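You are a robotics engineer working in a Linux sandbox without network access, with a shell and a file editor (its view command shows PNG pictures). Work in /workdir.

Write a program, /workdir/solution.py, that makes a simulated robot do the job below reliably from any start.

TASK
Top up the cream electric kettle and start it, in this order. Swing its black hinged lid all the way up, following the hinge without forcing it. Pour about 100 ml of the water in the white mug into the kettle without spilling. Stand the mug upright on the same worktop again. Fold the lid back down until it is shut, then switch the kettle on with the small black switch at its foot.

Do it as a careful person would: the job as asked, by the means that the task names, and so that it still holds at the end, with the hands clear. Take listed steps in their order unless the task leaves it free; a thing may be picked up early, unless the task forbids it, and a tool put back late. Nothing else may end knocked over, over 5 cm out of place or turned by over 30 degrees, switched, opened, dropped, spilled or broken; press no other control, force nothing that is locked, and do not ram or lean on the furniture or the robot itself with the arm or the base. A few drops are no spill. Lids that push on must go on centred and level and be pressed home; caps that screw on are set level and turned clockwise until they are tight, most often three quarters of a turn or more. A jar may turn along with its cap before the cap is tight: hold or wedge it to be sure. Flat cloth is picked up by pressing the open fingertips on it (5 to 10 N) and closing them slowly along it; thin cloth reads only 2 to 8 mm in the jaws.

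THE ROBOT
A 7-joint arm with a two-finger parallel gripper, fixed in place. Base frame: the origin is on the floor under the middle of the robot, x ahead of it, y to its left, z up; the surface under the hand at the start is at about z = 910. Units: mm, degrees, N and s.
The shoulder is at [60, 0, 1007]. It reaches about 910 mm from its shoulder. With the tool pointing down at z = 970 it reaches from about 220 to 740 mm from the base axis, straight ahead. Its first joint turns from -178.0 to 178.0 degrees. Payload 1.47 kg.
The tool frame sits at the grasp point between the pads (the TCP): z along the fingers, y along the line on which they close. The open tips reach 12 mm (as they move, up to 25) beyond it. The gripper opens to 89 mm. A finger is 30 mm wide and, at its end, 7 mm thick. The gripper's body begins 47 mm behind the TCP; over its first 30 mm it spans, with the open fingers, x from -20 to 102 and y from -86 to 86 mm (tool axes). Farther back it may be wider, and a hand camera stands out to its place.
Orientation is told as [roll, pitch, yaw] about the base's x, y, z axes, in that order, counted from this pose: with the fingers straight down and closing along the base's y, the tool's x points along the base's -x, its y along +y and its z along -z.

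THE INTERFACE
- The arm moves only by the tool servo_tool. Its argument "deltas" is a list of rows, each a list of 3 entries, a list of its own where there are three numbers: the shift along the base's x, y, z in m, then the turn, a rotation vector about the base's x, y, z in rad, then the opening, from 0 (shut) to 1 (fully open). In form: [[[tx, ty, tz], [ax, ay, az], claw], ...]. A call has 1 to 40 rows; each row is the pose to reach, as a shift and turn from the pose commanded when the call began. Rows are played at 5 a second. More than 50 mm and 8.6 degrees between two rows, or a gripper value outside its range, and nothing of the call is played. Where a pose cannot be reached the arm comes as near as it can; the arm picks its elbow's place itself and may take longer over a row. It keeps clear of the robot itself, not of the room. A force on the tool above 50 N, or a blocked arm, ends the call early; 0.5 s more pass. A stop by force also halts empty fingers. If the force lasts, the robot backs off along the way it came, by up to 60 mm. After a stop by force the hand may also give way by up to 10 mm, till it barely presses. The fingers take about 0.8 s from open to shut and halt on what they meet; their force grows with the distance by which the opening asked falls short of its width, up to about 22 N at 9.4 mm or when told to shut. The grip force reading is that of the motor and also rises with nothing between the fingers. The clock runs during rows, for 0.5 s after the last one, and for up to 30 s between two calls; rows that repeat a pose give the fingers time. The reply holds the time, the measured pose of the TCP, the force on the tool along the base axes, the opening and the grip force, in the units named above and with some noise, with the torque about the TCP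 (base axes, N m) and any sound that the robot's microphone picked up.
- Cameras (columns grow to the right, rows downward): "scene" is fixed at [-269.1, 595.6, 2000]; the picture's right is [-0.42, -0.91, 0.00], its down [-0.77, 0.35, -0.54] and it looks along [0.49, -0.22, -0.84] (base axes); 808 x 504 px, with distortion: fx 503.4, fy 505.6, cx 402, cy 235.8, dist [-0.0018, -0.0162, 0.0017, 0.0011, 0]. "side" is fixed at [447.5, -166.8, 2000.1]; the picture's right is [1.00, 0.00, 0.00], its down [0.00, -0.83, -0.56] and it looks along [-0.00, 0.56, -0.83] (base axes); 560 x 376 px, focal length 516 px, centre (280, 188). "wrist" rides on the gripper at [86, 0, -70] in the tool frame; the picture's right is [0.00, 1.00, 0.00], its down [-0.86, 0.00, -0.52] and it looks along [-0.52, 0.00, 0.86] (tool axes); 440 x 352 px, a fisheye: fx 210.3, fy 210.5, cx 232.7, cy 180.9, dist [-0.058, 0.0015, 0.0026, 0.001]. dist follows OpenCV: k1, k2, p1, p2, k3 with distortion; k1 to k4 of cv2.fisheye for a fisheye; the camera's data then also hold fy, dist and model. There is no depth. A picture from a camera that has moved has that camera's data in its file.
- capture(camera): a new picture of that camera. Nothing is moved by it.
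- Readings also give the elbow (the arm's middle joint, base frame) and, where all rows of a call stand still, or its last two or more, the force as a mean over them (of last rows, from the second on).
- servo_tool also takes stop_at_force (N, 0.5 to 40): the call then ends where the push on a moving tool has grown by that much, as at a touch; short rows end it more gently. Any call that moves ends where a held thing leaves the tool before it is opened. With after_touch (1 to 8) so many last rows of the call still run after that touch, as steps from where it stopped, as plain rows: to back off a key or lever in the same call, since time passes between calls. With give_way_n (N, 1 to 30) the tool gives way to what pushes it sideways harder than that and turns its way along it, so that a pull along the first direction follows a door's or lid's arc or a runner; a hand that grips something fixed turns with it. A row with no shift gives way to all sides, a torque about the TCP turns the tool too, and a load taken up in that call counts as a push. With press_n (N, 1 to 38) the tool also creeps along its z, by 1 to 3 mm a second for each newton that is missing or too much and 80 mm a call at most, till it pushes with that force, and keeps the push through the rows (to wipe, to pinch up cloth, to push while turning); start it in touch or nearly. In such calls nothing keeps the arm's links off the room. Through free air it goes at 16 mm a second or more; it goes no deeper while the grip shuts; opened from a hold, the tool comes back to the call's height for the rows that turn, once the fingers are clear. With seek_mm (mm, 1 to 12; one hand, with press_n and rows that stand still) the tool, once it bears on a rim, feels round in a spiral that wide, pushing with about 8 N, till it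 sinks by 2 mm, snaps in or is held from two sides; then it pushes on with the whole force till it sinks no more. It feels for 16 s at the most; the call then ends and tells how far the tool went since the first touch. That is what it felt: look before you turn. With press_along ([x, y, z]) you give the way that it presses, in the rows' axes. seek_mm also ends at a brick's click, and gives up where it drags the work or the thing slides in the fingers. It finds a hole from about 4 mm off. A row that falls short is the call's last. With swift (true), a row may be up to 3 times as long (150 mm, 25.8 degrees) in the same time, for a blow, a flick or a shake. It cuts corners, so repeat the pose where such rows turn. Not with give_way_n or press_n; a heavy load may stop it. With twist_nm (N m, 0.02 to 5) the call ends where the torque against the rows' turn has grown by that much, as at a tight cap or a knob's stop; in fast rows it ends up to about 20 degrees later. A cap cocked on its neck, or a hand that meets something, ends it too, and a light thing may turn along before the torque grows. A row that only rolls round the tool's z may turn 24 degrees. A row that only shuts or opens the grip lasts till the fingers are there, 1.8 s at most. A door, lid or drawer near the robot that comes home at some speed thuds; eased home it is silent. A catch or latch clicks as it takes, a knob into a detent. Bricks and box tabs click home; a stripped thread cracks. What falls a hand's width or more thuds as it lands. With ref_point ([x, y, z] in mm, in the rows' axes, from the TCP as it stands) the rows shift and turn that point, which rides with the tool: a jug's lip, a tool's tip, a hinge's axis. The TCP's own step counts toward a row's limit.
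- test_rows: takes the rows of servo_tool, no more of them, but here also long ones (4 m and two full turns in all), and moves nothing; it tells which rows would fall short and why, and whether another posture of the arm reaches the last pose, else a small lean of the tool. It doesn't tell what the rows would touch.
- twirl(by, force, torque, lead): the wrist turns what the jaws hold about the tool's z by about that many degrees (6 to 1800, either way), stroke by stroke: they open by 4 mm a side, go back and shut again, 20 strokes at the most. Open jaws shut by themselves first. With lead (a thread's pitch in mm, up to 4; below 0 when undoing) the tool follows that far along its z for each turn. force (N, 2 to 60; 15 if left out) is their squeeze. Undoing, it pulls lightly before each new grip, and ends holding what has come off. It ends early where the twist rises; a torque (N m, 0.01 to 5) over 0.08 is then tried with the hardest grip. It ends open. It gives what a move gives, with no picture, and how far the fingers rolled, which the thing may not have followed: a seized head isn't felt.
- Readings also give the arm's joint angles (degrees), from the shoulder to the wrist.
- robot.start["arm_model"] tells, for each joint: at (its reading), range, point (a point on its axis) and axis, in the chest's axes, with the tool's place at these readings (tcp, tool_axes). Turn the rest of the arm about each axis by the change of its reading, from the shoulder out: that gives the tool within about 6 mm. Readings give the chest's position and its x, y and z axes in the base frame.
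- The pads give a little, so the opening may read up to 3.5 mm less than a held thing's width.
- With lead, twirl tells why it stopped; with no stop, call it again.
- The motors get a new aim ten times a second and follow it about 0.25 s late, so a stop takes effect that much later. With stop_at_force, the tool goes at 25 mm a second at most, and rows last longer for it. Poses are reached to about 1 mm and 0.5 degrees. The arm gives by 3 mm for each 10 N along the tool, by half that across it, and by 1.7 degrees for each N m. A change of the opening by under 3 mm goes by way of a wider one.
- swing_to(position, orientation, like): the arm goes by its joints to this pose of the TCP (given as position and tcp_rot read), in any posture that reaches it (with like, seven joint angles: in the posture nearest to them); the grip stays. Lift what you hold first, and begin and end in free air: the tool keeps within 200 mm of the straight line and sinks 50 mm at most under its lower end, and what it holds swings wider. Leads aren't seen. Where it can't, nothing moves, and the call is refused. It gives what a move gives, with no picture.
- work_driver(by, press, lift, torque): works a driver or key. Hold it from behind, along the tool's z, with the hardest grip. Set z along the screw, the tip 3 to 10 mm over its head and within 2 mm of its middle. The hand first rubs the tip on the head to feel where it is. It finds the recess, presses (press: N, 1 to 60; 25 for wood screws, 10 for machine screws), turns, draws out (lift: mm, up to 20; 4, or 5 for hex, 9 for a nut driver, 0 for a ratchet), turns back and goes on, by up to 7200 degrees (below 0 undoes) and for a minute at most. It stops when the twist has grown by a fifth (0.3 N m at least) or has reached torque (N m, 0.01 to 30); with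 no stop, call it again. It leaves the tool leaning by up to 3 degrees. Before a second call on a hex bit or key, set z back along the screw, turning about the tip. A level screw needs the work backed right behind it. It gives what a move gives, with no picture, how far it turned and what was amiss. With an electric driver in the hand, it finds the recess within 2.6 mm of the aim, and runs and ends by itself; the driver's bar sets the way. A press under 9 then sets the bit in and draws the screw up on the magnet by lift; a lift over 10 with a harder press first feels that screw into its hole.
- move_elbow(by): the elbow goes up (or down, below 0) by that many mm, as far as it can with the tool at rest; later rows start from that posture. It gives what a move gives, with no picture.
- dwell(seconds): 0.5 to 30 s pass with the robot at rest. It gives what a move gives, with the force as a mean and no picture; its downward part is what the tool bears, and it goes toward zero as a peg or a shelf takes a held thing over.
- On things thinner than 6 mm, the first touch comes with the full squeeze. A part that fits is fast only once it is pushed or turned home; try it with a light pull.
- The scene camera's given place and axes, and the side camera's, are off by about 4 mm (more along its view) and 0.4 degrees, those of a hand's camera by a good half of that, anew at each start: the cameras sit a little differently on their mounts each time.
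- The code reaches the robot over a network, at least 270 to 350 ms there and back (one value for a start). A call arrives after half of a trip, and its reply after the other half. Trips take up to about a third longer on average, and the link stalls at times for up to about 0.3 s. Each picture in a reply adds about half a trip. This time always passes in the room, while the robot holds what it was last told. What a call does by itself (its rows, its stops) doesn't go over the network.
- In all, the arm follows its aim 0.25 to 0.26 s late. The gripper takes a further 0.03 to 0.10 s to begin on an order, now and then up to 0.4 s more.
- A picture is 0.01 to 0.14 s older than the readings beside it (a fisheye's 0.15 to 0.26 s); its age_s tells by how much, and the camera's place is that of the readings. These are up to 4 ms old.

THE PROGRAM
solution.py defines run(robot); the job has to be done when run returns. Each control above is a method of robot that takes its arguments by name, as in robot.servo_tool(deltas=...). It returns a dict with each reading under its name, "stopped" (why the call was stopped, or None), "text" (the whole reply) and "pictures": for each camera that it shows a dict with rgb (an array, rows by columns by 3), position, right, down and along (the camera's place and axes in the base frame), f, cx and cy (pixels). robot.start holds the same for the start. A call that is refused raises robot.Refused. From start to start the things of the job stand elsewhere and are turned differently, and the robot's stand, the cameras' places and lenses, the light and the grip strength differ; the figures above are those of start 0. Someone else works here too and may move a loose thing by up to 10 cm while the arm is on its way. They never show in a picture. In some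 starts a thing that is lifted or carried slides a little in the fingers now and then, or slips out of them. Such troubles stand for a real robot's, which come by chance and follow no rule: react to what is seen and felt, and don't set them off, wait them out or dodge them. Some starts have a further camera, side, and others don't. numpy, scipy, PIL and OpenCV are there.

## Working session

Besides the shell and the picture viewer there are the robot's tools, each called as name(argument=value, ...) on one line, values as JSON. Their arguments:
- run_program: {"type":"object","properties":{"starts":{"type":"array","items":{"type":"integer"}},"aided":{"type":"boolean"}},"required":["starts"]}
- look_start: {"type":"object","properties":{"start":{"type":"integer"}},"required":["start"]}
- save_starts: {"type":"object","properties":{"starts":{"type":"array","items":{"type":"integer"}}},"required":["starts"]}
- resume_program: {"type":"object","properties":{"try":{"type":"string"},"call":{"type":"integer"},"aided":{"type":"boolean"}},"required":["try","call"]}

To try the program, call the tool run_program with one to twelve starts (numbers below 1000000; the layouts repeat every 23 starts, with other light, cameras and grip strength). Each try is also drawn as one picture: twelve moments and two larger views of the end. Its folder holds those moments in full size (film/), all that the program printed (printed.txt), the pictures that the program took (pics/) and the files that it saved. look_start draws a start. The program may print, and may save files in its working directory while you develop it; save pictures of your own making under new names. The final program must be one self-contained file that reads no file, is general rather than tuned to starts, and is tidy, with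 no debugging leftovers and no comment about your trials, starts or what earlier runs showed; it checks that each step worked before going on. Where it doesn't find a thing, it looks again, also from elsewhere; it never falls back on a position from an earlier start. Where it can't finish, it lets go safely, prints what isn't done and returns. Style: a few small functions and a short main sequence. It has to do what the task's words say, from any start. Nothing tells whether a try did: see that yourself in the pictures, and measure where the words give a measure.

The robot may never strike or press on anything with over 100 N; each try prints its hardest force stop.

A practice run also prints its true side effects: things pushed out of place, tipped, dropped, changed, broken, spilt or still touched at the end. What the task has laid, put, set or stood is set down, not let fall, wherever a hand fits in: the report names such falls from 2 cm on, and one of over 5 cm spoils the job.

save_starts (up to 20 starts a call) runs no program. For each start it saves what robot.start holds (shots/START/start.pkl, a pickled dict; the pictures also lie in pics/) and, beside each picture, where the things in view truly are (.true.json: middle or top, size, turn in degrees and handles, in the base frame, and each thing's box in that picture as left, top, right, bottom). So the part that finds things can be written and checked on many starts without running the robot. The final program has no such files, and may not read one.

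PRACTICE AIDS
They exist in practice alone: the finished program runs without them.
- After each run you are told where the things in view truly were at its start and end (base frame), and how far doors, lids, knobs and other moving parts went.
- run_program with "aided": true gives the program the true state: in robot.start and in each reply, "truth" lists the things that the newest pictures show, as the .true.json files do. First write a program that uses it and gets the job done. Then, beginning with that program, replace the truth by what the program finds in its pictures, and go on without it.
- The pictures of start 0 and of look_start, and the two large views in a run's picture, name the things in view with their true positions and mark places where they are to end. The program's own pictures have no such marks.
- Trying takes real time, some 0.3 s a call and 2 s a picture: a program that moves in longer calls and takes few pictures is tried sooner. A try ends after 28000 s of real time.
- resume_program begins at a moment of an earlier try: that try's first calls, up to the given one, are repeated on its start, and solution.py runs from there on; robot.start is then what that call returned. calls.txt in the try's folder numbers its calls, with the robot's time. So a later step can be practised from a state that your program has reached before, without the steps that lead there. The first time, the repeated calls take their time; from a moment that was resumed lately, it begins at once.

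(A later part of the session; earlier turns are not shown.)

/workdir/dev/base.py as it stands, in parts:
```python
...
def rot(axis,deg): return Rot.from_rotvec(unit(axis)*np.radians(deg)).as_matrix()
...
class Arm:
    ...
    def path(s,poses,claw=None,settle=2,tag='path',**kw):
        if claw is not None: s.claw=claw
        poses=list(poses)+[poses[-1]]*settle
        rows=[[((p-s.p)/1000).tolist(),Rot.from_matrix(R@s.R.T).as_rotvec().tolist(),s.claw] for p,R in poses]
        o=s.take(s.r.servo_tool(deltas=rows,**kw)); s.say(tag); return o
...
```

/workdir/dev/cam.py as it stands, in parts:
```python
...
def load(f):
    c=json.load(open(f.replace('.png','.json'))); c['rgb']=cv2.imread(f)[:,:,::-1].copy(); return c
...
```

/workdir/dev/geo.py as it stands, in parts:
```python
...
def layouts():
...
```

```bash
cd /workdir; ls; ls dev runs; cat dev/base.py; cat dev/cam.py
```

```text
dev
pics
runs
shots
solution.py
start0
dev:
base.py
bk.py
cam.py
e2.py
e3.py
e4.py
geo.py
kin0.py
mont.py
o1.py
o2.py
o3.py
p1.py
p2.py
p3.py
p4.py
p5.py
p6.py
replay.py
scene_m0.png
scene_m1.png
scene_m2.png
scene_m3.png
sheet.py
table.py
v.png
v2.png

runs:
003_start0
004_start0
005_start0
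006_start0
007_start0
import numpy as np, pickle
from scipy.spatial.transform import Rotation as Rot
from scipy.optimize import least_squares
np.set_printoptions(precision=2,suppress=True,linewidth=160)
R0=np.diag([-1.,1,-1]); UP=np.array([0,0,1.])
def unit(v): v=np.asarray(v,float); return v/np.linalg.norm(v)
def rot(axis,deg): return Rot.from_rotvec(unit(axis)*np.radians(deg)).as_matrix()
def hd(az): return np.array([np.cos(np.radians(az)),np.sin(np.radians(az)),0])
def tool(az,dip):
    z=hd(az)*np.cos(np.radians(dip))-UP*np.sin(np.radians(dip)); y=hd(az-90)
    return np.column_stack([np.cross(y,z),y,z])
PTS=np.array([[60,0,1007],[60,0,1007],[60,0,1300],[112.5,0,1300],[35,0,1642.5],[35,0,1642.5],[-41,0,1739.5]],float)
AX=np.array([[0,0,1],[0,1,0]]*3+[[0,0,1]],float)
LIM=np.array([[-175.0, 175.0], [-116.0, 118.0], [-175.0, 175.0], [-3.0, 181.0], [-175.0, 175.0], [-95.0, 178.0], [-175.0, 175.0]])
def fk(q,full=False):
    R=np.eye(3);t=np.zeros(3);P=[];A=[]
    for p,a,x in zip(PTS,AX,np.radians(q)):
        P.append(R@p+t);A.append(R@a)
        c,s=np.cos(x),np.sin(x)
        Ri=np.array([[c,-s,0],[s,c,0],[0,0,1]]) if a[2] else np.array([[c,0,s],[0,1,0],[-s,0,c]])
        t=R@(p-Ri@p)+t;R=R@Ri
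    p=R@np.array([-41,0,1889.3])+t; R=R@np.diag([-1.,-1,1])
    return (p,R,np.array(P),np.array(A)) if full else (p,R)
def ik(p,R,q0,it=60):
    q=np.array(q0,float)
    for _ in range(it):
        pp,RR,P,A=fk(q,True)
        e=np.r_[p-pp,200*Rot.from_matrix(R@RR.T).as_rotvec()]
        if np.linalg.norm(e)<0.1: break
        J=np.vstack([np.cross(A,pp-P).T,200*A.T])
        dq=np.degrees(J.T@np.linalg.solve(J@J.T+100*np.eye(6),e))
        q=np.clip(q+dq*min(1,15/np.abs(dq).max()),LIM[:,0],LIM[:,1])
    return q,np.linalg.norm(e)
class Arm:
    def __init__(s,robot):
        s.r=robot; s.take(robot.start); s.claw=min(1.0,robot.start['gripper_width']/88.5); s.shots=[]
    def take(s,o):
        s.o=o; s.p=np.array(o['position']); s.R=Rot.from_euler('xyz',o['tcp_rot'],degrees=True).as_matrix()@R0
        return o
    def say(s,tag):
        o=s.o
        print(tag,'t',o['time'],o['position'],o['tcp_rot'],'q',o['joint angles'],'F',o['wrist_force'],o.get('mean force'),'T',o['wrist_torque'],'w',o['gripper_width'],o['grasp_force'],o['stopped'] or '')
        known=('time','position','tcp_rot','wrist_','mean force','gripper_w','grasp_f','joint angles','elbow','chest','joints allow')
        for l in o['text'].split('\n'):
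            if not l.startswith(known): print('    |',l)
    def path(s,poses,claw=None,settle=2,tag='path',**kw):
        if claw is not None: s.claw=claw
        poses=list(poses)+[poses[-1]]*settle
        rows=[[((p-s.p)/1000).tolist(),Rot.from_matrix(R@s.R.T).as_rotvec().tolist(),s.claw] for p,R in poses]
        o=s.take(s.r.servo_tool(deltas=rows,**kw)); s.say(tag); return o
    def go(s,p,R=None,step=35,turn=7,tag='go',**kw):
        if R is None: R=s.R
        d=np.asarray(p)-s.p; w=Rot.from_matrix(R@s.R.T).as_rotvec()
        n=int(max(np.linalg.norm(d)/step,np.degrees(np.linalg.norm(w))/turn))+1
        return s.path([(s.p+d*k/n,Rot.from_rotvec(w*k/n).as_matrix()@s.R) for k in range(1,n+1)],tag=tag,**kw)
    def grip(s,claw,n=3): return s.path([(s.p,s.R)],claw=claw,settle=n,tag='grip')
    def swing(s,p,R,like):
        o=s.take(s.r.swing_to(position=list(map(float,p)),orientation=Rot.from_matrix(R@R0).as_euler('xyz',degrees=True).tolist(),like=list(map(float,like)))); s.say('swing'); return o
    def dwell(s,t):
        o=s.take(s.r.dwell(seconds=t)); s.say('dwell'); return o
    def snap(s,*cams):
        for c in cams or ('wrist',):
            o=s.r.capture(camera=c); s.shots.append(o)
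        return o
def truth(o): return {t['name']:t for t in o.get('truth',[])}
import json,cv2,numpy as np
def load(f):
    c=json.load(open(f.replace('.png','.json'))); c['rgb']=cv2.imread(f)[:,:,::-1].copy(); return c
def project(cam,P):
    q=(np.asarray(P,float)-cam['position'])@np.array([cam['right'],cam['down'],cam['along']]).T
    x,y,z=q[...,0],q[...,1],q[...,2]; k=cam.get('dist')
    if cam.get('model')=='fisheye':
        r=np.hypot(x,y)+1e-9; t=np.arctan2(r,z); t2=t*t
        s=t*(1+t2*(k[0]+t2*(k[1]+t2*(k[2]+t2*k[3]))))/r; x,y=x*s,y*s
    else:
        x,y=x/z,y/z
        if k is not None:
            r=x*x+y*y; s=1+r*(k[0]+r*(k[1]+r*k[4]))
            x,y=x*s+2*k[2]*x*y+k[3]*(r+2*x*x),y*s+k[2]*(r+2*y*y)+2*k[3]*x*y
    return np.stack([cam['f']*x+cam['cx'],cam.get('fy',cam['f'])*y+cam['cy']],-1)
def ray(cam,uv):
    from scipy.optimize import least_squares
    B=np.array([cam['right'],cam['down'],cam['along']]); o=np.array(cam['position'])
    r=least_squares(lambda a:project(cam,o+100*np.array([a[0],a[1],1])@B)-uv,[0,0]).x
    d=np.array([r[0],r[1],1])@B; return o,d/np.linalg.norm(d)
def tri(obs):
    A=np.zeros((3,3));b=np.zeros(3)
    for c,uv in obs:
        o,d=ray(c,np.array(uv,float)); M=np.eye(3)-np.outer(d,d);A+=M;b+=M@o
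    return np.linalg.solve(A,b)
def overlay(cam,curves,box,sc=4,gain=1.0,gamma=1.0):
    x0,y0,x1,y1=box
    im=cam['rgb'][y0:y1,x0:x1,::-1]; im=(255*np.clip(gain*im/255.,0,1)**gamma).astype(np.uint8)
    im=cv2.resize(im,None,fx=sc,fy=sc,interpolation=cv2.INTER_CUBIC)
    cols=[(0,0,255),(0,255,0),(255,0,0),(0,255,255),(255,0,255),(255,255,0)]
    for i,c in enumerate(curves):
        for u in (project(cam,c).reshape(-1,2)-[x0,y0]+0.5)*sc-0.5:
            if abs(u).max()<1e4: cv2.circle(im,(int(round(u[0])),int(round(u[1]))),1,cols[i%6],-1)
    return im
def circle(c,r,n=60):
    a=np.linspace(0,2*np.pi,n,endpoint=False); return np.c_[r*np.cos(a),r*np.sin(a),0*a]+c
def tile(ims,nc):
    h=max(i.shape[0] for i in ims); w=max(i.shape[1] for i in ims)
    ims=[np.pad(i,((0,h-i.shape[0]),(0,w-i.shape[1]),(0,0))) for i in ims]
    while len(ims)%nc: ims.append(ims[0]*0)
    return np.vstack([np.hstack(ims[i:i+nc]) for i in range(0,len(ims),nc)])
```

```bash
cd /workdir; cat dev/geo.py; cat dev/bk.py; cat dev/p2.py; cat dev/p6.py; cat dev/e3.py
```

```text
import sys; sys.path.insert(0,'dev')
from base import *
import json,glob
def hand(w=77):
    S=[]
    for s in(-1,1):
        for x in(-11,11):
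            for z in(9,-8,-22): S.append([x,s*(w/2+3.5),z,5])
            S.append([x*.7,s*(w/2+11),-32,9]); S.append([x*.5,s*(w/2+27),-49,10])
        S.append([0,s*(w/2+35),-68,8]); S.append([0,s*30,-67,22]); S.append([0,s*20,-100,31]); S.append([-43,s*18,-92,15]);S.append([-43,s*18,-111,15])
    S+=[[0,0,-67,22],[0,0,-135,43],[0,0,-170,40],[0,47,-162,10],[86,0,-82,21],[58,0,-106,8],[0,0,-210,42],[0,0,-247,42]]
    return np.array(S,float)
def armsph(q):
    p,R,P,A=fk(q,True); S=[]
    for t in(-60,0,60): S.append([*(P[5]+t*A[5]),45])
    for t in np.linspace(0,1,6): S.append([*(P[5]-A[4]*342*t),55])
    S.append([*P[3],70])
    return np.array(S)
def mugsph(hz=None):
    S=[[36*np.cos(t),36*np.sin(t),z,3] for t in np.radians(np.arange(0,360,15)) for z in(3,20,35,50,65,80,92)]
    if hz is not None:
        for r,z in((50,80),(64,76),(71,62),(68,45),(58,30),(45,21)): S.append([*(r*hd(hz)[:2]),z,6])
    return np.array(S,float)
def place(S,p,R): return np.c_[S[:,:3]@R.T+p,S[:,3]]
# kettle frame: x = handle direction, origin on the worktop
def d_body(S):
    r=np.hypot(S[:,0],S[:,1]); z=S[:,2]
    rad=np.interp(z,[0,22,23,212],[88,88,77,58])+16*np.clip((z-180)/32,0,1)*np.clip(1-np.abs(np.arctan2(S[:,1],-S[:,0]))/0.8,0,1)
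    return np.hypot(np.maximum(r-rad,0),np.maximum(z-213,0))+np.minimum(np.maximum(r-rad,z-213),0)-S[:,3]
def d_box(S,lo,hi):
    d=np.maximum(np.array(lo)-S[:,:3],S[:,:3]-hi); return np.linalg.norm(np.maximum(d,0),axis=1)+np.minimum(d.max(1),0)-S[:,3]
def d_lid(S,ang=82):
    P=(S[:,:3]-[61.5,0,215])@rot([0,1,0],ang)+[61.5,0,0]
    r=np.maximum(np.hypot(P[:,0],P[:,1])-58,-41-P[:,0]); h=np.maximum(-5-P[:,2],P[:,2]-10)
    return np.hypot(np.maximum(r,0),np.maximum(h,0))+np.minimum(np.maximum(r,h),0)-S[:,3]
def d_rest(S):
    return np.minimum.reduce([d_box(S,[60,-12,40],[142,12,210]),d_box(S,[25,-115,30],[75,-60,45]),d_box(S,[-340,-30,0],[-160,110,150]),d_box(S,[170,80,0],[270,170,115]),205-S[:,1]-S[:,3]])
def d_top(S): return d_box(S,[-1200,-390,-900],[275,205,0])
def layouts():
    L=[]
    for s in range(23):
        th={}
        for f in glob.glob(f'shots/{s}/pics/*.true.json'):
            for t in json.load(open(f))['things']: th[t['name']]=t
        k=th['kettle'];m=th['white mug']
        K=np.array(k['centre'])-31.5*hd(k['yaw']);K[2]=910;M=np.array(m['centre'])-18*hd(m['yaw']);M[2]=910
        L.append((K,k['yaw'],M,m['yaw']))
    return L
from geo import *
def bfk(Q):
    N=len(Q);R=np.tile(np.eye(3),(N,1,1));p=np.tile(PTS[0],(N,1));P=[];A=[]
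    nxt=np.vstack([PTS[1:],[-41,0,1889.3]])-PTS
    for i in range(7):
        P.append(p);A.append(R@AX[i]); R=R@Rot.from_rotvec(np.radians(Q[:,i:i+1])*AX[i]).as_matrix(); p=p+R@nxt[i]
    return p,R*[-1,-1,1],np.stack(P,1),np.stack(A,1)
def bik(Q,p,R,it):
    for _ in range(it):
        pp,RR,P,A=bfk(Q); M=R@RR.transpose(0,2,1)
        e=np.c_[p-pp,200*Rot.from_matrix(M).as_rotvec()]
        J=np.concatenate([np.cross(A,pp[:,None]-P),200*A],2)
        dq=np.degrees((J@np.linalg.solve(J.transpose(0,2,1)@J+100*np.eye(6),e[...,None]))[...,0])
        Q=np.clip(Q+dq*np.minimum(1,15/(np.abs(dq).max(1,keepdims=True)+1e-9)),LIM[:,0],LIM[:,1])
    return Q,np.linalg.norm(e,axis=1),np.linalg.svd(J,compute_uv=False)[:,-1]
def dense(poses,step=30,turn=6):
    out=[poses[0]]
    for (p0,Ra),(p,R) in zip(poses,poses[1:]):
        w=Rot.from_matrix(R@Ra.T).as_rotvec();n=int(max(np.linalg.norm(p-p0)/step,np.degrees(np.linalg.norm(w))/turn))+1
        out+=[(p0+(p-p0)*k,Rot.from_rotvec(w*k).as_matrix()@Ra) for k in np.arange(1,n+1)/n]
    return out
def bsph(Q):
    p,R,P,A=bfk(Q)
    S=[(P[:,5]+t*A[:,5],45) for t in(-60,0,60)]+[(P[:,5]-A[:,4]*342*t,55) for t in(.3,.6,1)]+[(P[:,3],70)]
    return np.stack([np.c_[s,np.full(len(Q),r)] for s,r in S],1)
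def follow(Q,poses,K,ky):
    RK=rot(UP,ky);poses=dense(poses);Q,e,_=bik(Q,*poses[0],30); T=[];E=[];S=[];C=[]
    for p,R in poses:
        Q,e,s=bik(Q,p,R,3);T.append(Q);E.append(e);S.append(s)
        B=bsph(Q).reshape(-1,4);B[:,:3]=(B[:,:3]-K)@RK;C.append(np.minimum.reduce([d_top(B),d_body(B),d_rest(B)]).reshape(len(Q),-1).min(1))
    T=np.array(T)
    return dict(T=T,err=np.max(E,0),sv=np.min(S,0),clear=np.min(C,0),lim=np.minimum(T-LIM[:,0],LIM[:,1]-T).min((0,2)),j6=np.abs(T[...,5]).min(0))
def score(r): return np.minimum.reduce([r['lim'],r['j6'],r['clear'],r['sv']*0.7])-10*np.maximum(r['err']-1,0)
def fmt(r,i): return f"sc{score(r)[i]:.0f} lim{r['lim'][i]:.0f} j6 {r['j6'][i]:.0f} cl{r['clear'][i]:.0f} sv{r['sv'][i]:.0f} "+' '.join(f'{x:.0f}' for x in r['T'][0,i])+' > '+' '.join(f'{x:.0f}' for x in r['T'][-1,i])
from geo import *
H=hand()
def track(q,poses,step=25,turn=5):
    Q=[];E=[]
    for p,R in poses:
        p0,Ra=fk(q);w=Rot.from_matrix(R@Ra.T).as_rotvec();n=int(max(np.linalg.norm(p-p0)/step,np.degrees(np.linalg.norm(w))/turn))+1
        for k in np.arange(1,n+1)/n:
            q,e=ik(p0+(p-p0)*k,Rot.from_rotvec(w*k).as_matrix()@Ra,q,25);Q.append(q);E.append(e)
    return np.array(Q),max(E)
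def summ(Q,K,ky):
    RK=rot(UP,ky); lim=np.minimum(Q-LIM[:,0],LIM[:,1]-Q).min(0); ct=[];ck=[]
    for q in Q:
        S=armsph(q); S[:,:3]=(S[:,:3]-K)@RK; ct.append(d_top(S).min()); ck.append(min(d_body(S).min(),d_rest(S).min()))
    return lim.min(),lim.argmin()+1,np.abs(Q[:,5]).min(),min(ct),min(ck),Q[:,3].min(),Q[:,3].max()
def pour_pose(K,ky,az,th,a,b,zg,dl,h,off):
    D=hd(ky+90+az-b); R=rot(np.cross(UP,D),th)@rot(UP,ky+90+az); L=38*hd(-b)+95*UP
    o=K+rot(UP,ky)@[off[0],off[1],213+h]-R@L
    return o+R@[-dl,0,zg],R@tool(0,a)
if __name__=='__main__':
  a,b,zg,dl=15,90,52,3
  for gaz,paz,off in((-60,-25,(-22,0)),(-60,-15,(-24,-8)),(-45,-20,(-22,-4)),(60,0,(-25,-13)),(75,0,(-25,-13))):
    print('grasp az',gaz,'pour az',paz); rows=[]
    for i,(K,ky,M,my) in enumerate(layouts()):
        if i not in(0,2,4,5,6,7,8,9,11,12,13,16,18,20): continue
        rad=np.degrees(np.arctan2(M[1],M[0]-60))
        q,e=ik(M+260*UP-40*hd(rad),tool(rad,70),[rad,-20,0,110,0,70,0])
        R=tool(rad+gaz,a); g=M+zg*UP-dl*hd(rad+gaz); back=-70*hd(rad+gaz)
        Q1,e1=track(q,[(g+back+150*UP,R),(g+back,R),(g,R)])
        P=[pour_pose(K,ky,paz,t,a,b,zg,dl,h,off) for t,h in((0,120),(25,100),(45,68),(60,62),(76,58))]
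        Q2,e2=track(Q1[-1],[(g+250*UP,R)]+P)
        print('  ',i,np.round(summ(Q1,K,ky)),round(e1),Q1[-1].round(),'|',np.round(summ(Q2,K,ky)),round(e2),Q2[-1].round())
from bk import *
from p2 import pour_pose
H=hand()
print('clearances')
for a,zg,dl,b in((15,52,3,90),(20,55,4,90),(20,55,4,80),(15,52,3,80),(15,52,3,70)):
    for az in(-25,-35,-45):
        S=np.vstack([place(H,np.array([-dl,0,zg]),tool(0,a)),mugsph(15)]); L=38*hd(-b)+95*UP; D=hd(90+az-b); res=[]
        for th in(45,55,65,76):
            R=rot(np.cross(UP,D),th)@rot(UP,90+az)
            for h in range(0,120,2):
                W=place(S,-18*D+(213+h)*UP-R@L,R)
                if d_body(W).min()>10: break
            res.append((h,d_lid(W).min(),d_rest(W).min()))
        print(a,b,az,np.array(res).T.round().tolist())
Ls=layouts(); St=[Ls[i] for i in(0,2,6,8,16)]
for a,zg,dl,b in((15,52,3,80),(20,55,4,85)):
 for sx,sy in((-20,-220),(-40,-200)):
  for gaz in(-55,-45,-35):
    for paz in(-25,-35):
      seeds=np.array([[-47+j,48+k,113,134,-103,126,122] for j in(-20,0,20) for k in(-20,0,20)],float); res=[]
      off=(18*hd(90+paz-b+180))[:2]
      for n,(K,ky,M,my) in enumerate(St):
        M=K+rot(UP,ky)@[sx,sy,0]; rad=np.degrees(np.arctan2(M[1],M[0]-60)); az=ky+90+gaz
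        R=tool(az,a); g=M+zg*UP-dl*hd(az); back=-70*hd(az)
        P=[pour_pose(K,ky,paz,t,a,b,zg,dl,h,off) for t,h in((0,120),(25,100),(45,68),(60,56),(76,50))]
        poses=[(g+back+120*UP,R),(g+back,R),(g,R),(g+280*UP,R)]+P
        if n==0: seeds=bik(seeds+[rad,0,0,0,0,0,0],*poses[0],40)[0]-[rad,0,0,0,0,0,0]
        res.append(follow(seeds+[rad,0,0,0,0,0,0],poses,K,ky))
      s=np.min([score(r) for r in res],0); j=np.argmax(s)
      print(a,sx,sy,gaz,paz,'worst',s[j].round(),'good',(s>12).sum(),fmt(res[0],j))
def run(robot):
    a=Arm(robot); T=truth(robot.start)
    piv=np.array(T['kettle lid']['pivot']); knob=np.array(T['kettle lid']['handles'][0])
    az=T['kettle']['yaw']+90; u=hd(az); v=hd(az+90)
    R=tool(az+15,15); g=knob-R@[-9,0,10]
    p=g-90*R[:,2]+30*UP
    q,e=ik(p,R,[az+30,10,-30,100,90,30,-90]); print(q,e)
    a.swing(p,R,q); a.go(p,R,claw=0.5)
    a.go(g+10*UP,R,step=15); a.go(g,R,step=5); a.snap()
    a.grip(0.3); a.grip(0.2); a.snap()
    for a0,a1 in ((0,10),(10,30),(30,50),(50,70),(70,78),(78,82),(82,84)):
        a.path([(piv+rot(u,t)@(g-piv),rot(u,t)@R) for t in np.linspace(a0,a1,1+max(2,(a1-a0)//3))[1:]],settle=4,tag=f'arc{a1}')
        o=a.snap('scene'); print(truth(o).get('kettle lid',{}).get('now'),truth(o).get('kettle'))
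    a.snap()
    a.grip(0.5); a.go(a.p-80*a.R[:,2],step=15); o=a.snap('wrist','scene','side'); print(truth(o).get('kettle lid'))
    c=knob-14*v
    a.go(c-120*u+40*v+80*UP,tool(az-20,20)); a.snap()
    a.go(c-50*u+50*v+60*UP,tool(az-25,25)); o=a.snap('wrist','scene','side'); print(truth(o).get('kettle lid'))
```

View /workdir/start0/pics/000_scene.png

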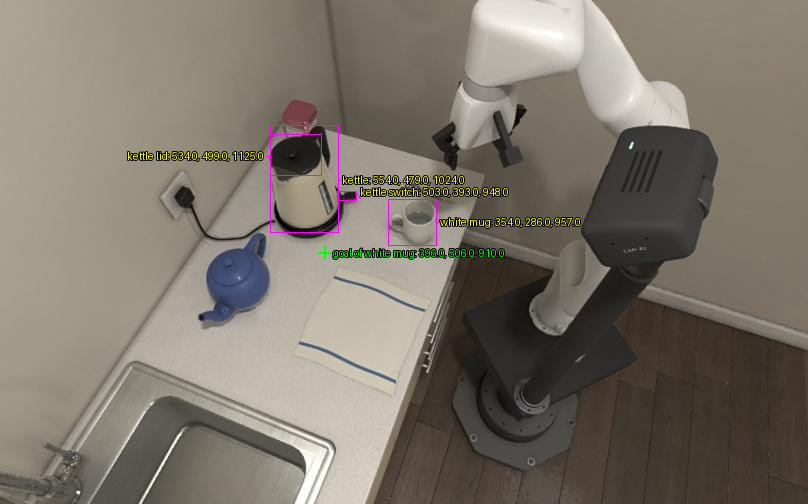

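```bash
cd /workdir; cat shots/0/pics/*scene.true.json; echo; cat dev/e4.py; cat runs/007_start0/printed.txt | head -60; python -c "
import pickle;s=pickle.load(open('shots/0/start.pkl','rb'));print(s.keys());print(s['text']);print(s['arm_model'])"
```

```text
{"time_s": 0.0, "things": [{"name": "kettle lid", "centre": [534.0, 499.0, 1125.0], "handles": [[522.0, 510.0, 1148.0]], "moves": "turns", "axis": [0.71, 0.71, 0.0], "pivot": [575.0, 457.0, 1125.0], "now": -0.0, "shut_open": [0.0, 82.0], "box": [270, 134, 321, 175]}, {"name": "white mug", "centre": [354.0, 286.0, 957.0], "size": [116.0, 78.0, 95.0], "yaw": 65.0, "tilt": 0, "foot_top_z": [910.0, 1005.0], "handles": [[377.0, 335.0, 965.0]], "box": [388, 199, 436, 245]}, {"name": "kettle", "centre": [554.0, 479.0, 1024.0], "size": [219.0, 156.0, 196.0], "yaw": -45.0, "tilt": 0, "foot_top_z": [926.0, 1122.0], "handles": [[620.0, 412.0, 1039.0]], "box": [270, 125, 338, 232]}, {"name": "right wash counter worktop", "top": [396.0, 506.0, 910.0], "size": [747.0, 596.0], "yaw": -45.0}, {"name": "kettle switch", "centre": [503.0, 393.0, 948.0], "handles": [[501.0, 388.0, 952.0]], "moves": "turns", "axis": [0.97, -0.26, 0.0], "pivot": [513.0, 431.0, 948.0], "now": 0.0, "shut_open": [0.0, 14.0], "box": [337, 191, 356, 200]}]}
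def run(robot):
    a=Arm(robot); T=truth(robot.start)
    mug=np.array(T['white mug']['centre']); mug[2]=910
    cam=robot.start['pictures']['side']
    p=np.array([520,250,1400.]); d=unit(np.array(cam['position'])-p)
    z=unit(np.cross(d,[0,1,0])); z*=np.sign(z[0]); R=np.column_stack([np.cross(d,z),d,z])
    q,e=ik(p,R,[40,-20,0,100,-60,30,60]); print(q,e)
    a.swing(*fk([44,-32,3,110,0,40,2]),[44,-32,3,110,0,40,2]); a.go(p,R); a.snap("side")
    for i in range(6): a.dwell(3)
    a.go(p,rot(z,90)@R); a.snap('side')
    for i in range(6): a.dwell(3)
    a.go(p,rot(z,45)@R); a.snap('side')
    R=tool(45,75); p=mug+200*UP-30*hd(45); q,e=ik(p,R,[40,-20,0,100,0,60,0]); print(q,e)
    a.swing(p,R,q); a.dwell(1); a.snap()
    for i in range(3): a.dwell(10)
    a.go(mug+150*UP-60*hd(45),tool(45,60)); a.snap()
    a.go(mug+160*UP-40*hd(45),tool(45,70)); a.snap()
    R=tool(140,35); p=mug+100*UP-100*hd(140); q,e=ik(p,R,[0,20,0,100,90,70,-90]); print(q,e)
    a.go(mug+300*UP-50*hd(45),tool(45,70));
    a.go(p+150*UP,R); a.go(p,R); a.snap()
    a.go(mug+55*UP-90*hd(150),tool(150,22)); a.snap('wrist','scene','side')
[ 30.6  -22.98   5.97 111.87 -97.93  36.52  42.27] 0.00890432119644524
swing t 6.5 [370.4, 342.5, 1380.6] [0.0, 62.1, -134.3] q [-59.7, -21.8, 61.0, 59.6, -127.6, -72.3, 155.7] F [-0.3, 0.0, -0.3] None T [0.01, -0.02, 0.02] w 88.8 0.1 
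go t 9.9 [519.3, 250.2, 1399.9] [98.0, 34.5, -85.5] q [-61.4, -48.7, 51.0, 87.3, -144.1, -23.7, 130.6] F [-0.2, -0.9, 0.3] [0.49, 0.03, 0.05] T [0.03, 0.01, -0.02] w 88.8 0.1 
dwell t 14.3 [519.3, 250.4, 1399.9] [98.0, 34.5, -85.5] q [-61.4, -48.7, 51.1, 87.3, -144.1, -23.8, 130.6] F [-0.7, 0.3, 0.0] [-0.13, -0.07, 0.03] T [-0.02, -0.03, -0.01] w 88.8 0.0 
dwell t 18.1 [519.3, 250.4, 1399.9] [98.0, 34.5, -85.5] q [-61.4, -48.7, 51.1, 87.3, -144.1, -23.8, 130.6] F [-0.5, -0.1, -0.2] [0.07, 0.04, 0.04] T [-0.02, 0.01, -0.01] w 88.8 0.0 
dwell t 22.0 [519.3, 250.4, 1399.9] [98.0, 34.5, -85.5] q [-61.4, -48.7, 51.1, 87.3, -144.1, -23.8, 130.6] F [0.5, 0.0, 0.4] [-0.03, 0.1, -0.03] T [-0.02, 0.02, 0.01] w 88.8 0.1 
dwell t 25.8 [519.3, 250.4, 1399.9] [98.0, 34.5, -85.5] q [-61.4, -48.7, 51.1, 87.3, -144.1, -23.7, 130.6] F [0.4, 0.3, 0.0] [-0.12, 0.03, 0.1] T [0.01, -0.03, -0.02] w 88.8 0.0 
dwell t 29.7 [519.3, 250.4, 1399.9] [98.0, 34.5, -85.5] q [-61.4, -48.7, 51.1, 87.3, -144.1, -23.8, 130.6] F [0.1, -0.1, -0.2] [0.07, -0.11, -0.1] T [-0.01, -0.03, 0.0] w 88.8 0.1 
dwell t 33.5 [519.3, 250.4, 1399.9] [98.0, 34.5, -85.5] q [-61.4, -48.7, 51.1, 87.3, -144.1, -23.8, 130.6] F [-0.6, 0.3, -0.6] [0.08, -0.05, -0.04] T [0.0, 0.03, -0.02] w 88.8 0.1 
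go t 36.2 [520.4, 249.6, 1400.1] [-149.8, 82.2, 30.1] q [-65.3, -53.0, 46.7, 90.2, -125.8, -26.7, 175.3] F [-0.2, 0.7, 0.0] None T [0.0, 0.01, -0.01] w 88.8 0.2 
    | out of reach, approached as far as the arm can: row 9 (row 9: the arm would meet the robot's body; short by 0.0 mm and 3.0 degrees)
dwell t 40.6 [520.3, 250.0, 1399.9] [-150.2, 82.3, 29.7] q [-65.2, -52.9, 46.7, 90.2, -125.8, -26.6, 175.2] F [-0.1, 0.6, 0.0] [-0.03, 0.01, -0.12] T [-0.01, 0.01, 0.03] w 88.8 0.1 
dwell t 44.5 [520.3, 249.9, 1400.0] [-150.2, 82.3, 29.7] q [-65.2, -52.9, 46.7, 90.2, -125.8, -26.6, 175.2] F [0.1, 0.4, 0.0] [-0.03, -0.09, -0.16] T [0.0, -0.01, 0.06] w 88.8 0.1 
dwell t 48.3 [520.3, 250.0, 1400.0] [-150.2, 82.3, 29.7] q [-65.2, -52.9, 46.7, 90.2, -125.8, -26.6, 175.2] F [0.0, 0.3, -0.1] [0.02, 0.05, 0.04] T [0.0, 0.03, 0.01] w 88.8 0.0 
dwell t 52.1 [520.3, 250.0, 1400.0] [-150.2, 82.3, 29.7] q [-65.2, -52.9, 46.7, 90.2, -125.8, -26.6, 175.2] F [-0.6, -0.1, 0.3] [0.08, -0.02, 0.08] T [0.01, 0.0, -0.02] w 88.8 0.0 
dwell t 56.0 [520.3, 250.0, 1400.0] [-150.2, 82.3, 29.7] q [-65.2, -52.9, 46.7, 90.2, -125.8, -26.6, 175.2] F [-0.2, -0.7, 0.1] [0.06, -0.05, 0.02] T [0.01, 0.02, -0.04] w 88.8 0.0 
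dwell t 59.8 [520.3, 250.0, 1400.0] [-150.3, 82.3, 29.7] q [-65.2, -52.9, 46.7, 90.2, -125.8, -26.6, 175.2] F [1.0, -0.5, 0.4] [0.06, -0.01, 0.08] T [0.01, -0.01, 0.0] w 88.8 0.1 
go t 61.7 [519.9, 249.7, 1400.3] [124.8, 77.6, -55.6] q [-62.9, -51.2, 47.8, 90.3, -130.5, -24.4, 163.8] F [1.2, -0.7, 0.3] [-0.2, 0.18, 0.06] T [0.03, 0.01, 0.02] w 88.8 0.1 
[ 42.15 -30.95   1.36 126.6    1.19  69.36  -1.86] 0.08096330556435041
swing t 66.6 [332.0, 265.0, 1109.8] [-0.1, 15.0, -134.8] q [41.3, -31.1, 2.0, 126.7, 1.7, 69.3, -2.4] F [-0.2, -0.5, 0.2] None T [0.04, -0.02, 0.03] w 88.8 0.0 
dwell t 68.5 [332.5, 264.8, 1110.1] [-0.1, 15.1, -134.9] q [41.3, -31.1, 2.0, 126.7, 1.7, 69.3, -2.4] F [-0.1, 0.0, 0.2] [-0.09, 0.17, 0.07] T [0.02, -0.01, 0.0] w 88.8 0.1 
dwell t 79.9 [332.5, 264.8, 1110.1] [-0.1, 15.1, -134.9] q [41.3, -31.1, 2.0, 126.7, 1.7, 69.3, -2.4] F [0.3, -1.0, -0.2] [-0.05, 0.03, -0.01] T [-0.03, 0.0, 0.0] w 88.8 0.0 
dwell t 90.7 [332.5, 264.8, 1110.1] [-0.1, 15.1, -134.9] q [41.3, -31.1, 2.0, 126.7, 1.7, 69.3, -2.4] F [-0.2, -0.1, 0.5] [-0.01, 0.0, 0.04] T [0.02, -0.01, 0.01] w 88.8 0.0 
dwell t 101.6 [332.5, 264.8, 1110.1] [-0.1, 15.1, -134.9] q [41.3, -31.1, 2.0, 126.7, 1.7, 69.3, -2.4] F [0.6, 0.8, -1.2] [0.03, 0.02, -0.04] T [-0.02, 0.0, 0.03] w 88.8 0.2 
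go t 103.4 [311.4, 243.8, 1060.3] [0.1, 29.9, -134.9] q [41.7, -49.8, 1.7, 152.5, 3.0, 47.5, -3.4] F [-0.2, 0.3, 0.8] [-0.06, -0.03, 0.13] T [-0.03, 0.0, 0.01] w 88.8 0.1 
go t 105.6 [325.0, 256.7, 1070.7] [0.2, 20.1, -135.2] q [40.9, -37.9, 2.4, 139.6, 2.2, 58.2, -2.6] F [-0.1, 0.2, -0.1] [-0.1, -0.06, -0.23] T [0.02, -0.03, 0.02] w 88.8 0.1 
[   5.3    15.87    3.87   99.88   38.65  103.31 -135.22] 0.0004592241672812522
go t 108.2 [320.2, 249.1, 1208.0] [-0.1, 19.8, -135.3] q [40.0, -33.8, 2.0, 114.0, 2.3, 80.0, -2.9] F [0.6, 0.1, 0.3] [-0.02, -0.56, 0.39] T [-0.02, 0.01, -0.01] w 88.8 0.1 
go t 112.5 [429.8, 224.6, 1160.9] [0.0, 55.0, -39.6] q [50.6, 23.4, -59.4, 76.7, 58.6, 133.8, -130.5] F [-0.6, -0.1, -0.2] [-0.44, 0.1, -0.13] T [0.02, -0.01, 0.01] w 88.8 0.0 
go t 114.8 [430.4, 221.5, 1009.6] [0.0, 55.3, -40.1] q [57.5, 28.1, -61.3, 97.5, 53.9, 118.5, -147.6] F [0.6, 0.2, 0.6] [0.08, -0.06, -0.47] T [-0.01, 0.0, -0.01] w 88.8 0.0 
go t 117.1 [433.2, 240.4, 965.8] [0.6, 67.8, -29.6] q [43.9, 42.9, -48.2, 85.4, 58.5, 130.6, -155.5] F [0.0, 0.3, -1.1] [0.01, 0.38, -0.24] T [0.0, 0.04, -0.03] w 88.8 0.2 
dict_keys(['stopped', 'text', 'time', 'position', 'tcp_rot', 'wrist_force', 'wrist_torque', 'gripper_width', 'grasp_force', 'joint angles', 'elbow', 'chest position', 'chest axes', 'pictures', 'arm_model'])
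time: 0.0
position: [221.0, 232.1, 1331.0]
tcp_rot: [0.0, 0.0, 0.0]
wrist_force: [-0.3, 0.0, 0.1]
wrist_torque: [0.0, 0.06, 0.0]
gripper_width: 88.8
grasp_force: 0.0
joint angles: [54.1, -12.9, 0.7, 64.5, 0.2, 128.4, -125.0]
elbow: [51.2, -7.6, 1303.5]
chest position: [-0.1, 0.0, 1007.0]
chest axes: [[1.0, 0.0004, 0.0], [-0.0004, 1.0, 0.0], [0.0, 0.0, 1.0]]
{'at': [54.14, -12.85, 0.74, 64.47, 0.21, 128.39, -125.03], 'range': [[-175.0, 175.0], [-116.0, 118.0], [-175.0, 175.0], [-3.0, 181.0], [-175.0, 175.0], [-95.0, 178.0], [-175.0, 175.0]], 'point': [[60.0, 0.0, 0.0], [60.0, 0.0, 0.0], [21.8, -52.8, 285.7], [51.2, -11.0, 297.3], [177.4, 169.7, 570.7], [177.4, 169.7, 570.7], [221.0, 232.0, 473.7]], 'axis': [[0.0, 0.0, 1.0], [-0.8105, 0.5858, 0.0], [-0.1303, -0.1803, 0.9749], [-0.8178, 0.5755, -0.0029], [0.4497, 0.6421, 0.6209], [-0.8191, 0.5737, 0.0], [0.0, 0.0, -1.0]], 'slides': [False, False, False, False, False, False, False], 'tcp': [221.0, 231.9, 323.9], 'tool_axes': [[-1.0, -0.0004, 0.0], [-0.0004, 1.0, 0.0], [0.0, 0.0, -1.0]]}
```

```bash
cd /workdir; python -c "
import pickle,sys
sys.path.insert(0,'dev')
from geo import *
L=layouts()
for s in range(40):
    o=pickle.load(open(f'shots/{s}/start.pkl','rb'))
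    K,ky,M,my=L[s%23]; RK=rot(UP,ky)
    print(s,np.round(o['joint angles']),np.round(o['position']),np.round(o['tcp_rot']),'K',K.round(),round(ky),'M',((M-K)@RK).round(),round((my-ky+180)%360-180),'sh',((np.array([60,0,910])-K)@RK).round())
"
```

```text
0 [  54.  -13.    1.   64.    0.  128. -125.] [ 221.  232. 1331.] [0. 0. 0.] K [532. 501. 910.] -45 M [  33. -295.    0.] 110 sh [  21. -688.    0.]
1 [  81.  -25.  -35.   66.  -20.  133. -145.] [ 317.   46. 1331.] [0. 0. 0.] K [532. 501. 910.] -45 M [  18. -314.    0.] 145 sh [  21. -688.    0.]
2 [  44.  -14.    3.   65.    1.  128. -132.] [ 242.  210. 1331.] [0. 0. 0.] K [603. 501. 910.] -45 M [ -16. -335.    0.] -55 sh [ -29. -738.    0.]
3 [  32.   -0.    6.   51.    0.  130. -142.] [ 329.  212. 1331.] [0. 0. 0.] K [532. 501. 910.] -45 M [ -28. -248.    0.] -104 sh [  21. -688.    0.]
4 [  70.  -11.   -1.   62.   -0.  128. -110.] [ 164.  276. 1331.] [0. 0. 0.] K [497. 465. 910.] -45 M [   9. -331.    0.] -16 sh [  20. -638.    0.]
5 [  85.  -27.  -36.   66.  -22.  134. -143.] [ 317.   44. 1331.] [ 0. -0.  0.] K [567. 536. 910.] -45 M [  66. -190.    0.] -76 sh [  21. -738.    0.]
6 [  91.  -32.  -37.   65.  -28.  138. -143.] [ 320.    6. 1331.] [0. 0. 0.] K [532. 430. 910.] -45 M [  78. -207.    0.] -94 sh [ -29. -638.    0.]
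7 [  49.   -5.   -2.   56.   -0.  128. -133.] [ 282.  235. 1331.] [0. 0. 0.] K [532. 501. 910.] -45 M [ -21. -368.    0.] 118 sh [  21. -688.    0.]
8 [  73.    6.   -4.   42.    1.  132. -111.] [ 189.  343. 1331.] [0. 0. 0.] K [532. 571. 910.] -45 M [   9. -323.    0.] -58 sh [  70. -738.    0.]
9 [-121.  -42.   32.   61.   42.  149.  122.] [ 320.  -22. 1331.] [0. 0. 0.] K [730.  28. 910.] -90 M [ -12. -314.    0.] -142 sh [  27. -670.    0.]
10 [  44.  -14.    3.   65.    1.  128. -133.] [ 245.  207. 1331.] [0. 0. 0.] K [532. 500. 910.] -45 M [ -17. -190.    0.] 161 sh [  20. -687.    0.]
11 [  79.   -9.    0.   61.    0.  128. -101.] [ 115.  299. 1331.] [0. 0. 0.] K [603. 501. 910.] -45 M [  57. -219.    0.] -78 sh [ -29. -738.    0.]
12 [ 86.  -7.   1.  59.   0. 128. -93.] [  75.  311. 1331.] [0. 0. 0.] K [496. 465. 910.] -45 M [ -33. -186.    0.] 72 sh [  21. -637.    0.]
13 [  37.  -14.   10.   65.    3.  128. -132.] [ 236.  216. 1331.] [0. 0. 0.] K [532. 571. 910.] -45 M [  42. -287.    0.] -162 sh [  70. -738.    0.]
14 [ 25.  28. 125.  53. -34. 138. -54.] [  24.  320. 1331.] [0. 0. 0.] K [496. 536. 910.] -45 M [ -18. -226.    0.] -19 sh [  71. -687.    0.]
15 [  57.  -12.    5.   63.    1.  128. -116.] [ 183.  263. 1331.] [0. 0. 0.] K [567. 465. 910.] -45 M [  -9. -193.    0.] 141 sh [ -29. -687.    0.]
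16 [ 80.  -8.   5.  59.   1. 128. -94.] [  79.  310. 1330.] [ 0.  0. -0.] K [461. 500. 910.] -45 M [ -40. -295.    0.] -40 sh [  70. -637.    0.]
17 [  63.  -12.    1.   63.    0.  128. -116.] [ 187.  260. 1331.] [0. 0. 0.] K [496. 536. 910.] -45 M [  22. -329.    0.] 121 sh [  71. -687.    0.]
18 [ 76.  -8.   5.  60.   1. 128. -99.] [ 104.  303. 1331.] [0. 0. 0.] K [603. 501. 910.] -45 M [  71. -195.    0.] -115 sh [ -29. -738.    0.]
19 [  72.  -20.  -27.   67.  -12.  130. -142.] [ 302.  106. 1331.] [0. 0. 0.] K [532. 501. 910.] -45 M [ -60. -230.    0.] -105 sh [  21. -688.    0.]
20 [  90.  -31.  -37.   65.  -27.  137. -143.] [ 320.   12. 1331.] [0. 0. 0.] K [567. 465. 910.] -45 M [ -55. -159.    0.] -67 sh [ -29. -687.    0.]
21 [  43.   -6.   -9.   57.   -1.  128. -147.] [ 332.  167. 1331.] [0. 0. 0.] K [532. 500. 910.] -45 M [ -41. -237.    0.] 139 sh [  20. -687.    0.]
22 [  44.   -7.   -5.   49.   -1.  137. -142.] [ 276.  163. 1361.] [0. 0. 0.] K [496. 465. 910.] -45 M [   5. -250.    0.] 28 sh [  21. -637.    0.]
23 [  48.  -14.    1.   65.    0.  128. -131.] [ 240.  212. 1331.] [0. 0. 0.] K [532. 501. 910.] -45 M [  33. -295.    0.] 110 sh [  21. -688.    0.]
24 [  37.    2.    7.   47.   -0.  130. -136.] [ 315.  244. 1331.] [0. 0. 0.] K [532. 501. 910.] -45 M [  18. -314.    0.] 145 sh [  21. -688.    0.]
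25 [  70.  -11.   -0.   63.   -0.  128. -111.] [ 165.  274. 1331.] [0. 0. 0.] K [603. 501. 910.] -45 M [ -16. -335.    0.] -55 sh [ -29. -738.    0.]
26 [-103.  -38.   35.   63.   37.  144.  137.] [ 320.   14. 1331.] [0. 0. 0.] K [532. 501. 910.] -45 M [ -28. -248.    0.] -104 sh [  21. -688.    0.]
27 [  44.   -8.    5.   54.    1.  134. -130.] [ 237.  215. 1351.] [0. 0. 0.] K [497. 465. 910.] -45 M [   9. -331.    0.] -16 sh [  20. -638.    0.]
28 [  81.  -29.  -37.   66.  -25.  136. -151.] [ 320.   -8. 1331.] [0. 0. 0.] K [567. 536. 910.] -45 M [  66. -190.    0.] -76 sh [  21. -738.    0.]
29 [ 79.  -8.   3.  60.   0. 128. -98.] [  99.  305. 1331.] [0. 0. 0.] K [532. 430. 910.] -45 M [  78. -207.    0.] -94 sh [ -29. -638.    0.]
30 [  89.  -33.  -37.   65.  -29.  139. -146.] [ 320.  -16. 1331.] [ 0. -0.  0.] K [532. 501. 910.] -45 M [ -21. -368.    0.] 118 sh [  21. -688.    0.]
31 [  50.  -13.    5.   64.    1.  128. -124.] [ 213.  239. 1331.] [0. 0. 0.] K [532. 571. 910.] -45 M [   9. -323.    0.] -58 sh [  70. -738.    0.]
32 [-42. -14.  -2.  66.  -1. 128. 135.] [ 252. -197. 1330.] [0. 0. 0.] K [730.  28. 910.] -90 M [ -12. -314.    0.] -142 sh [  27. -670.    0.]
33 [  48.  -13.    6.   64.    2.  128. -125.] [ 216.  237. 1331.] [0. 0. 0.] K [532. 500. 910.] -45 M [ -17. -190.    0.] 161 sh [  20. -687.    0.]
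34 [  53.   -9.  -13.   53.   -3.  135. -142.] [ 280.  154. 1356.] [0. 0. 0.] K [603. 501. 910.] -45 M [  57. -219.    0.] -78 sh [ -29. -738.    0.]
35 [  54.  -12.    8.   63.    2.  128. -118.] [ 184.  262. 1331.] [0. 0. 0.] K [496. 465. 910.] -45 M [ -33. -186.    0.] 72 sh [  21. -637.    0.]
36 [  38.   -0.   -0.   51.    0.  129. -142.] [ 332.  209. 1331.] [0. 0. 0.] K [532. 571. 910.] -45 M [  42. -287.    0.] -162 sh [  70. -738.    0.]
37 [  78.  -14.  -35.   54.  -11.  136. -145.] [ 303.  104. 1356.] [ 0. -0.  0.] K [496. 536. 910.] -45 M [ -18. -226.    0.] -19 sh [  71. -687.    0.]
38 [  39.    1.    6.   50.   -0.  130. -136.] [ 308.  242. 1331.] [0. 0. 0.] K [567. 465. 910.] -45 M [  -9. -193.    0.] 141 sh [ -29. -687.    0.]
39 [ 82.  -2.   1.  47.   0. 135. -97.] [  99.  305. 1351.] [0. 0. 0.] K [461. 500. 910.] -45 M [ -40. -295.    0.] -40 sh [  70. -637.    0.]
```

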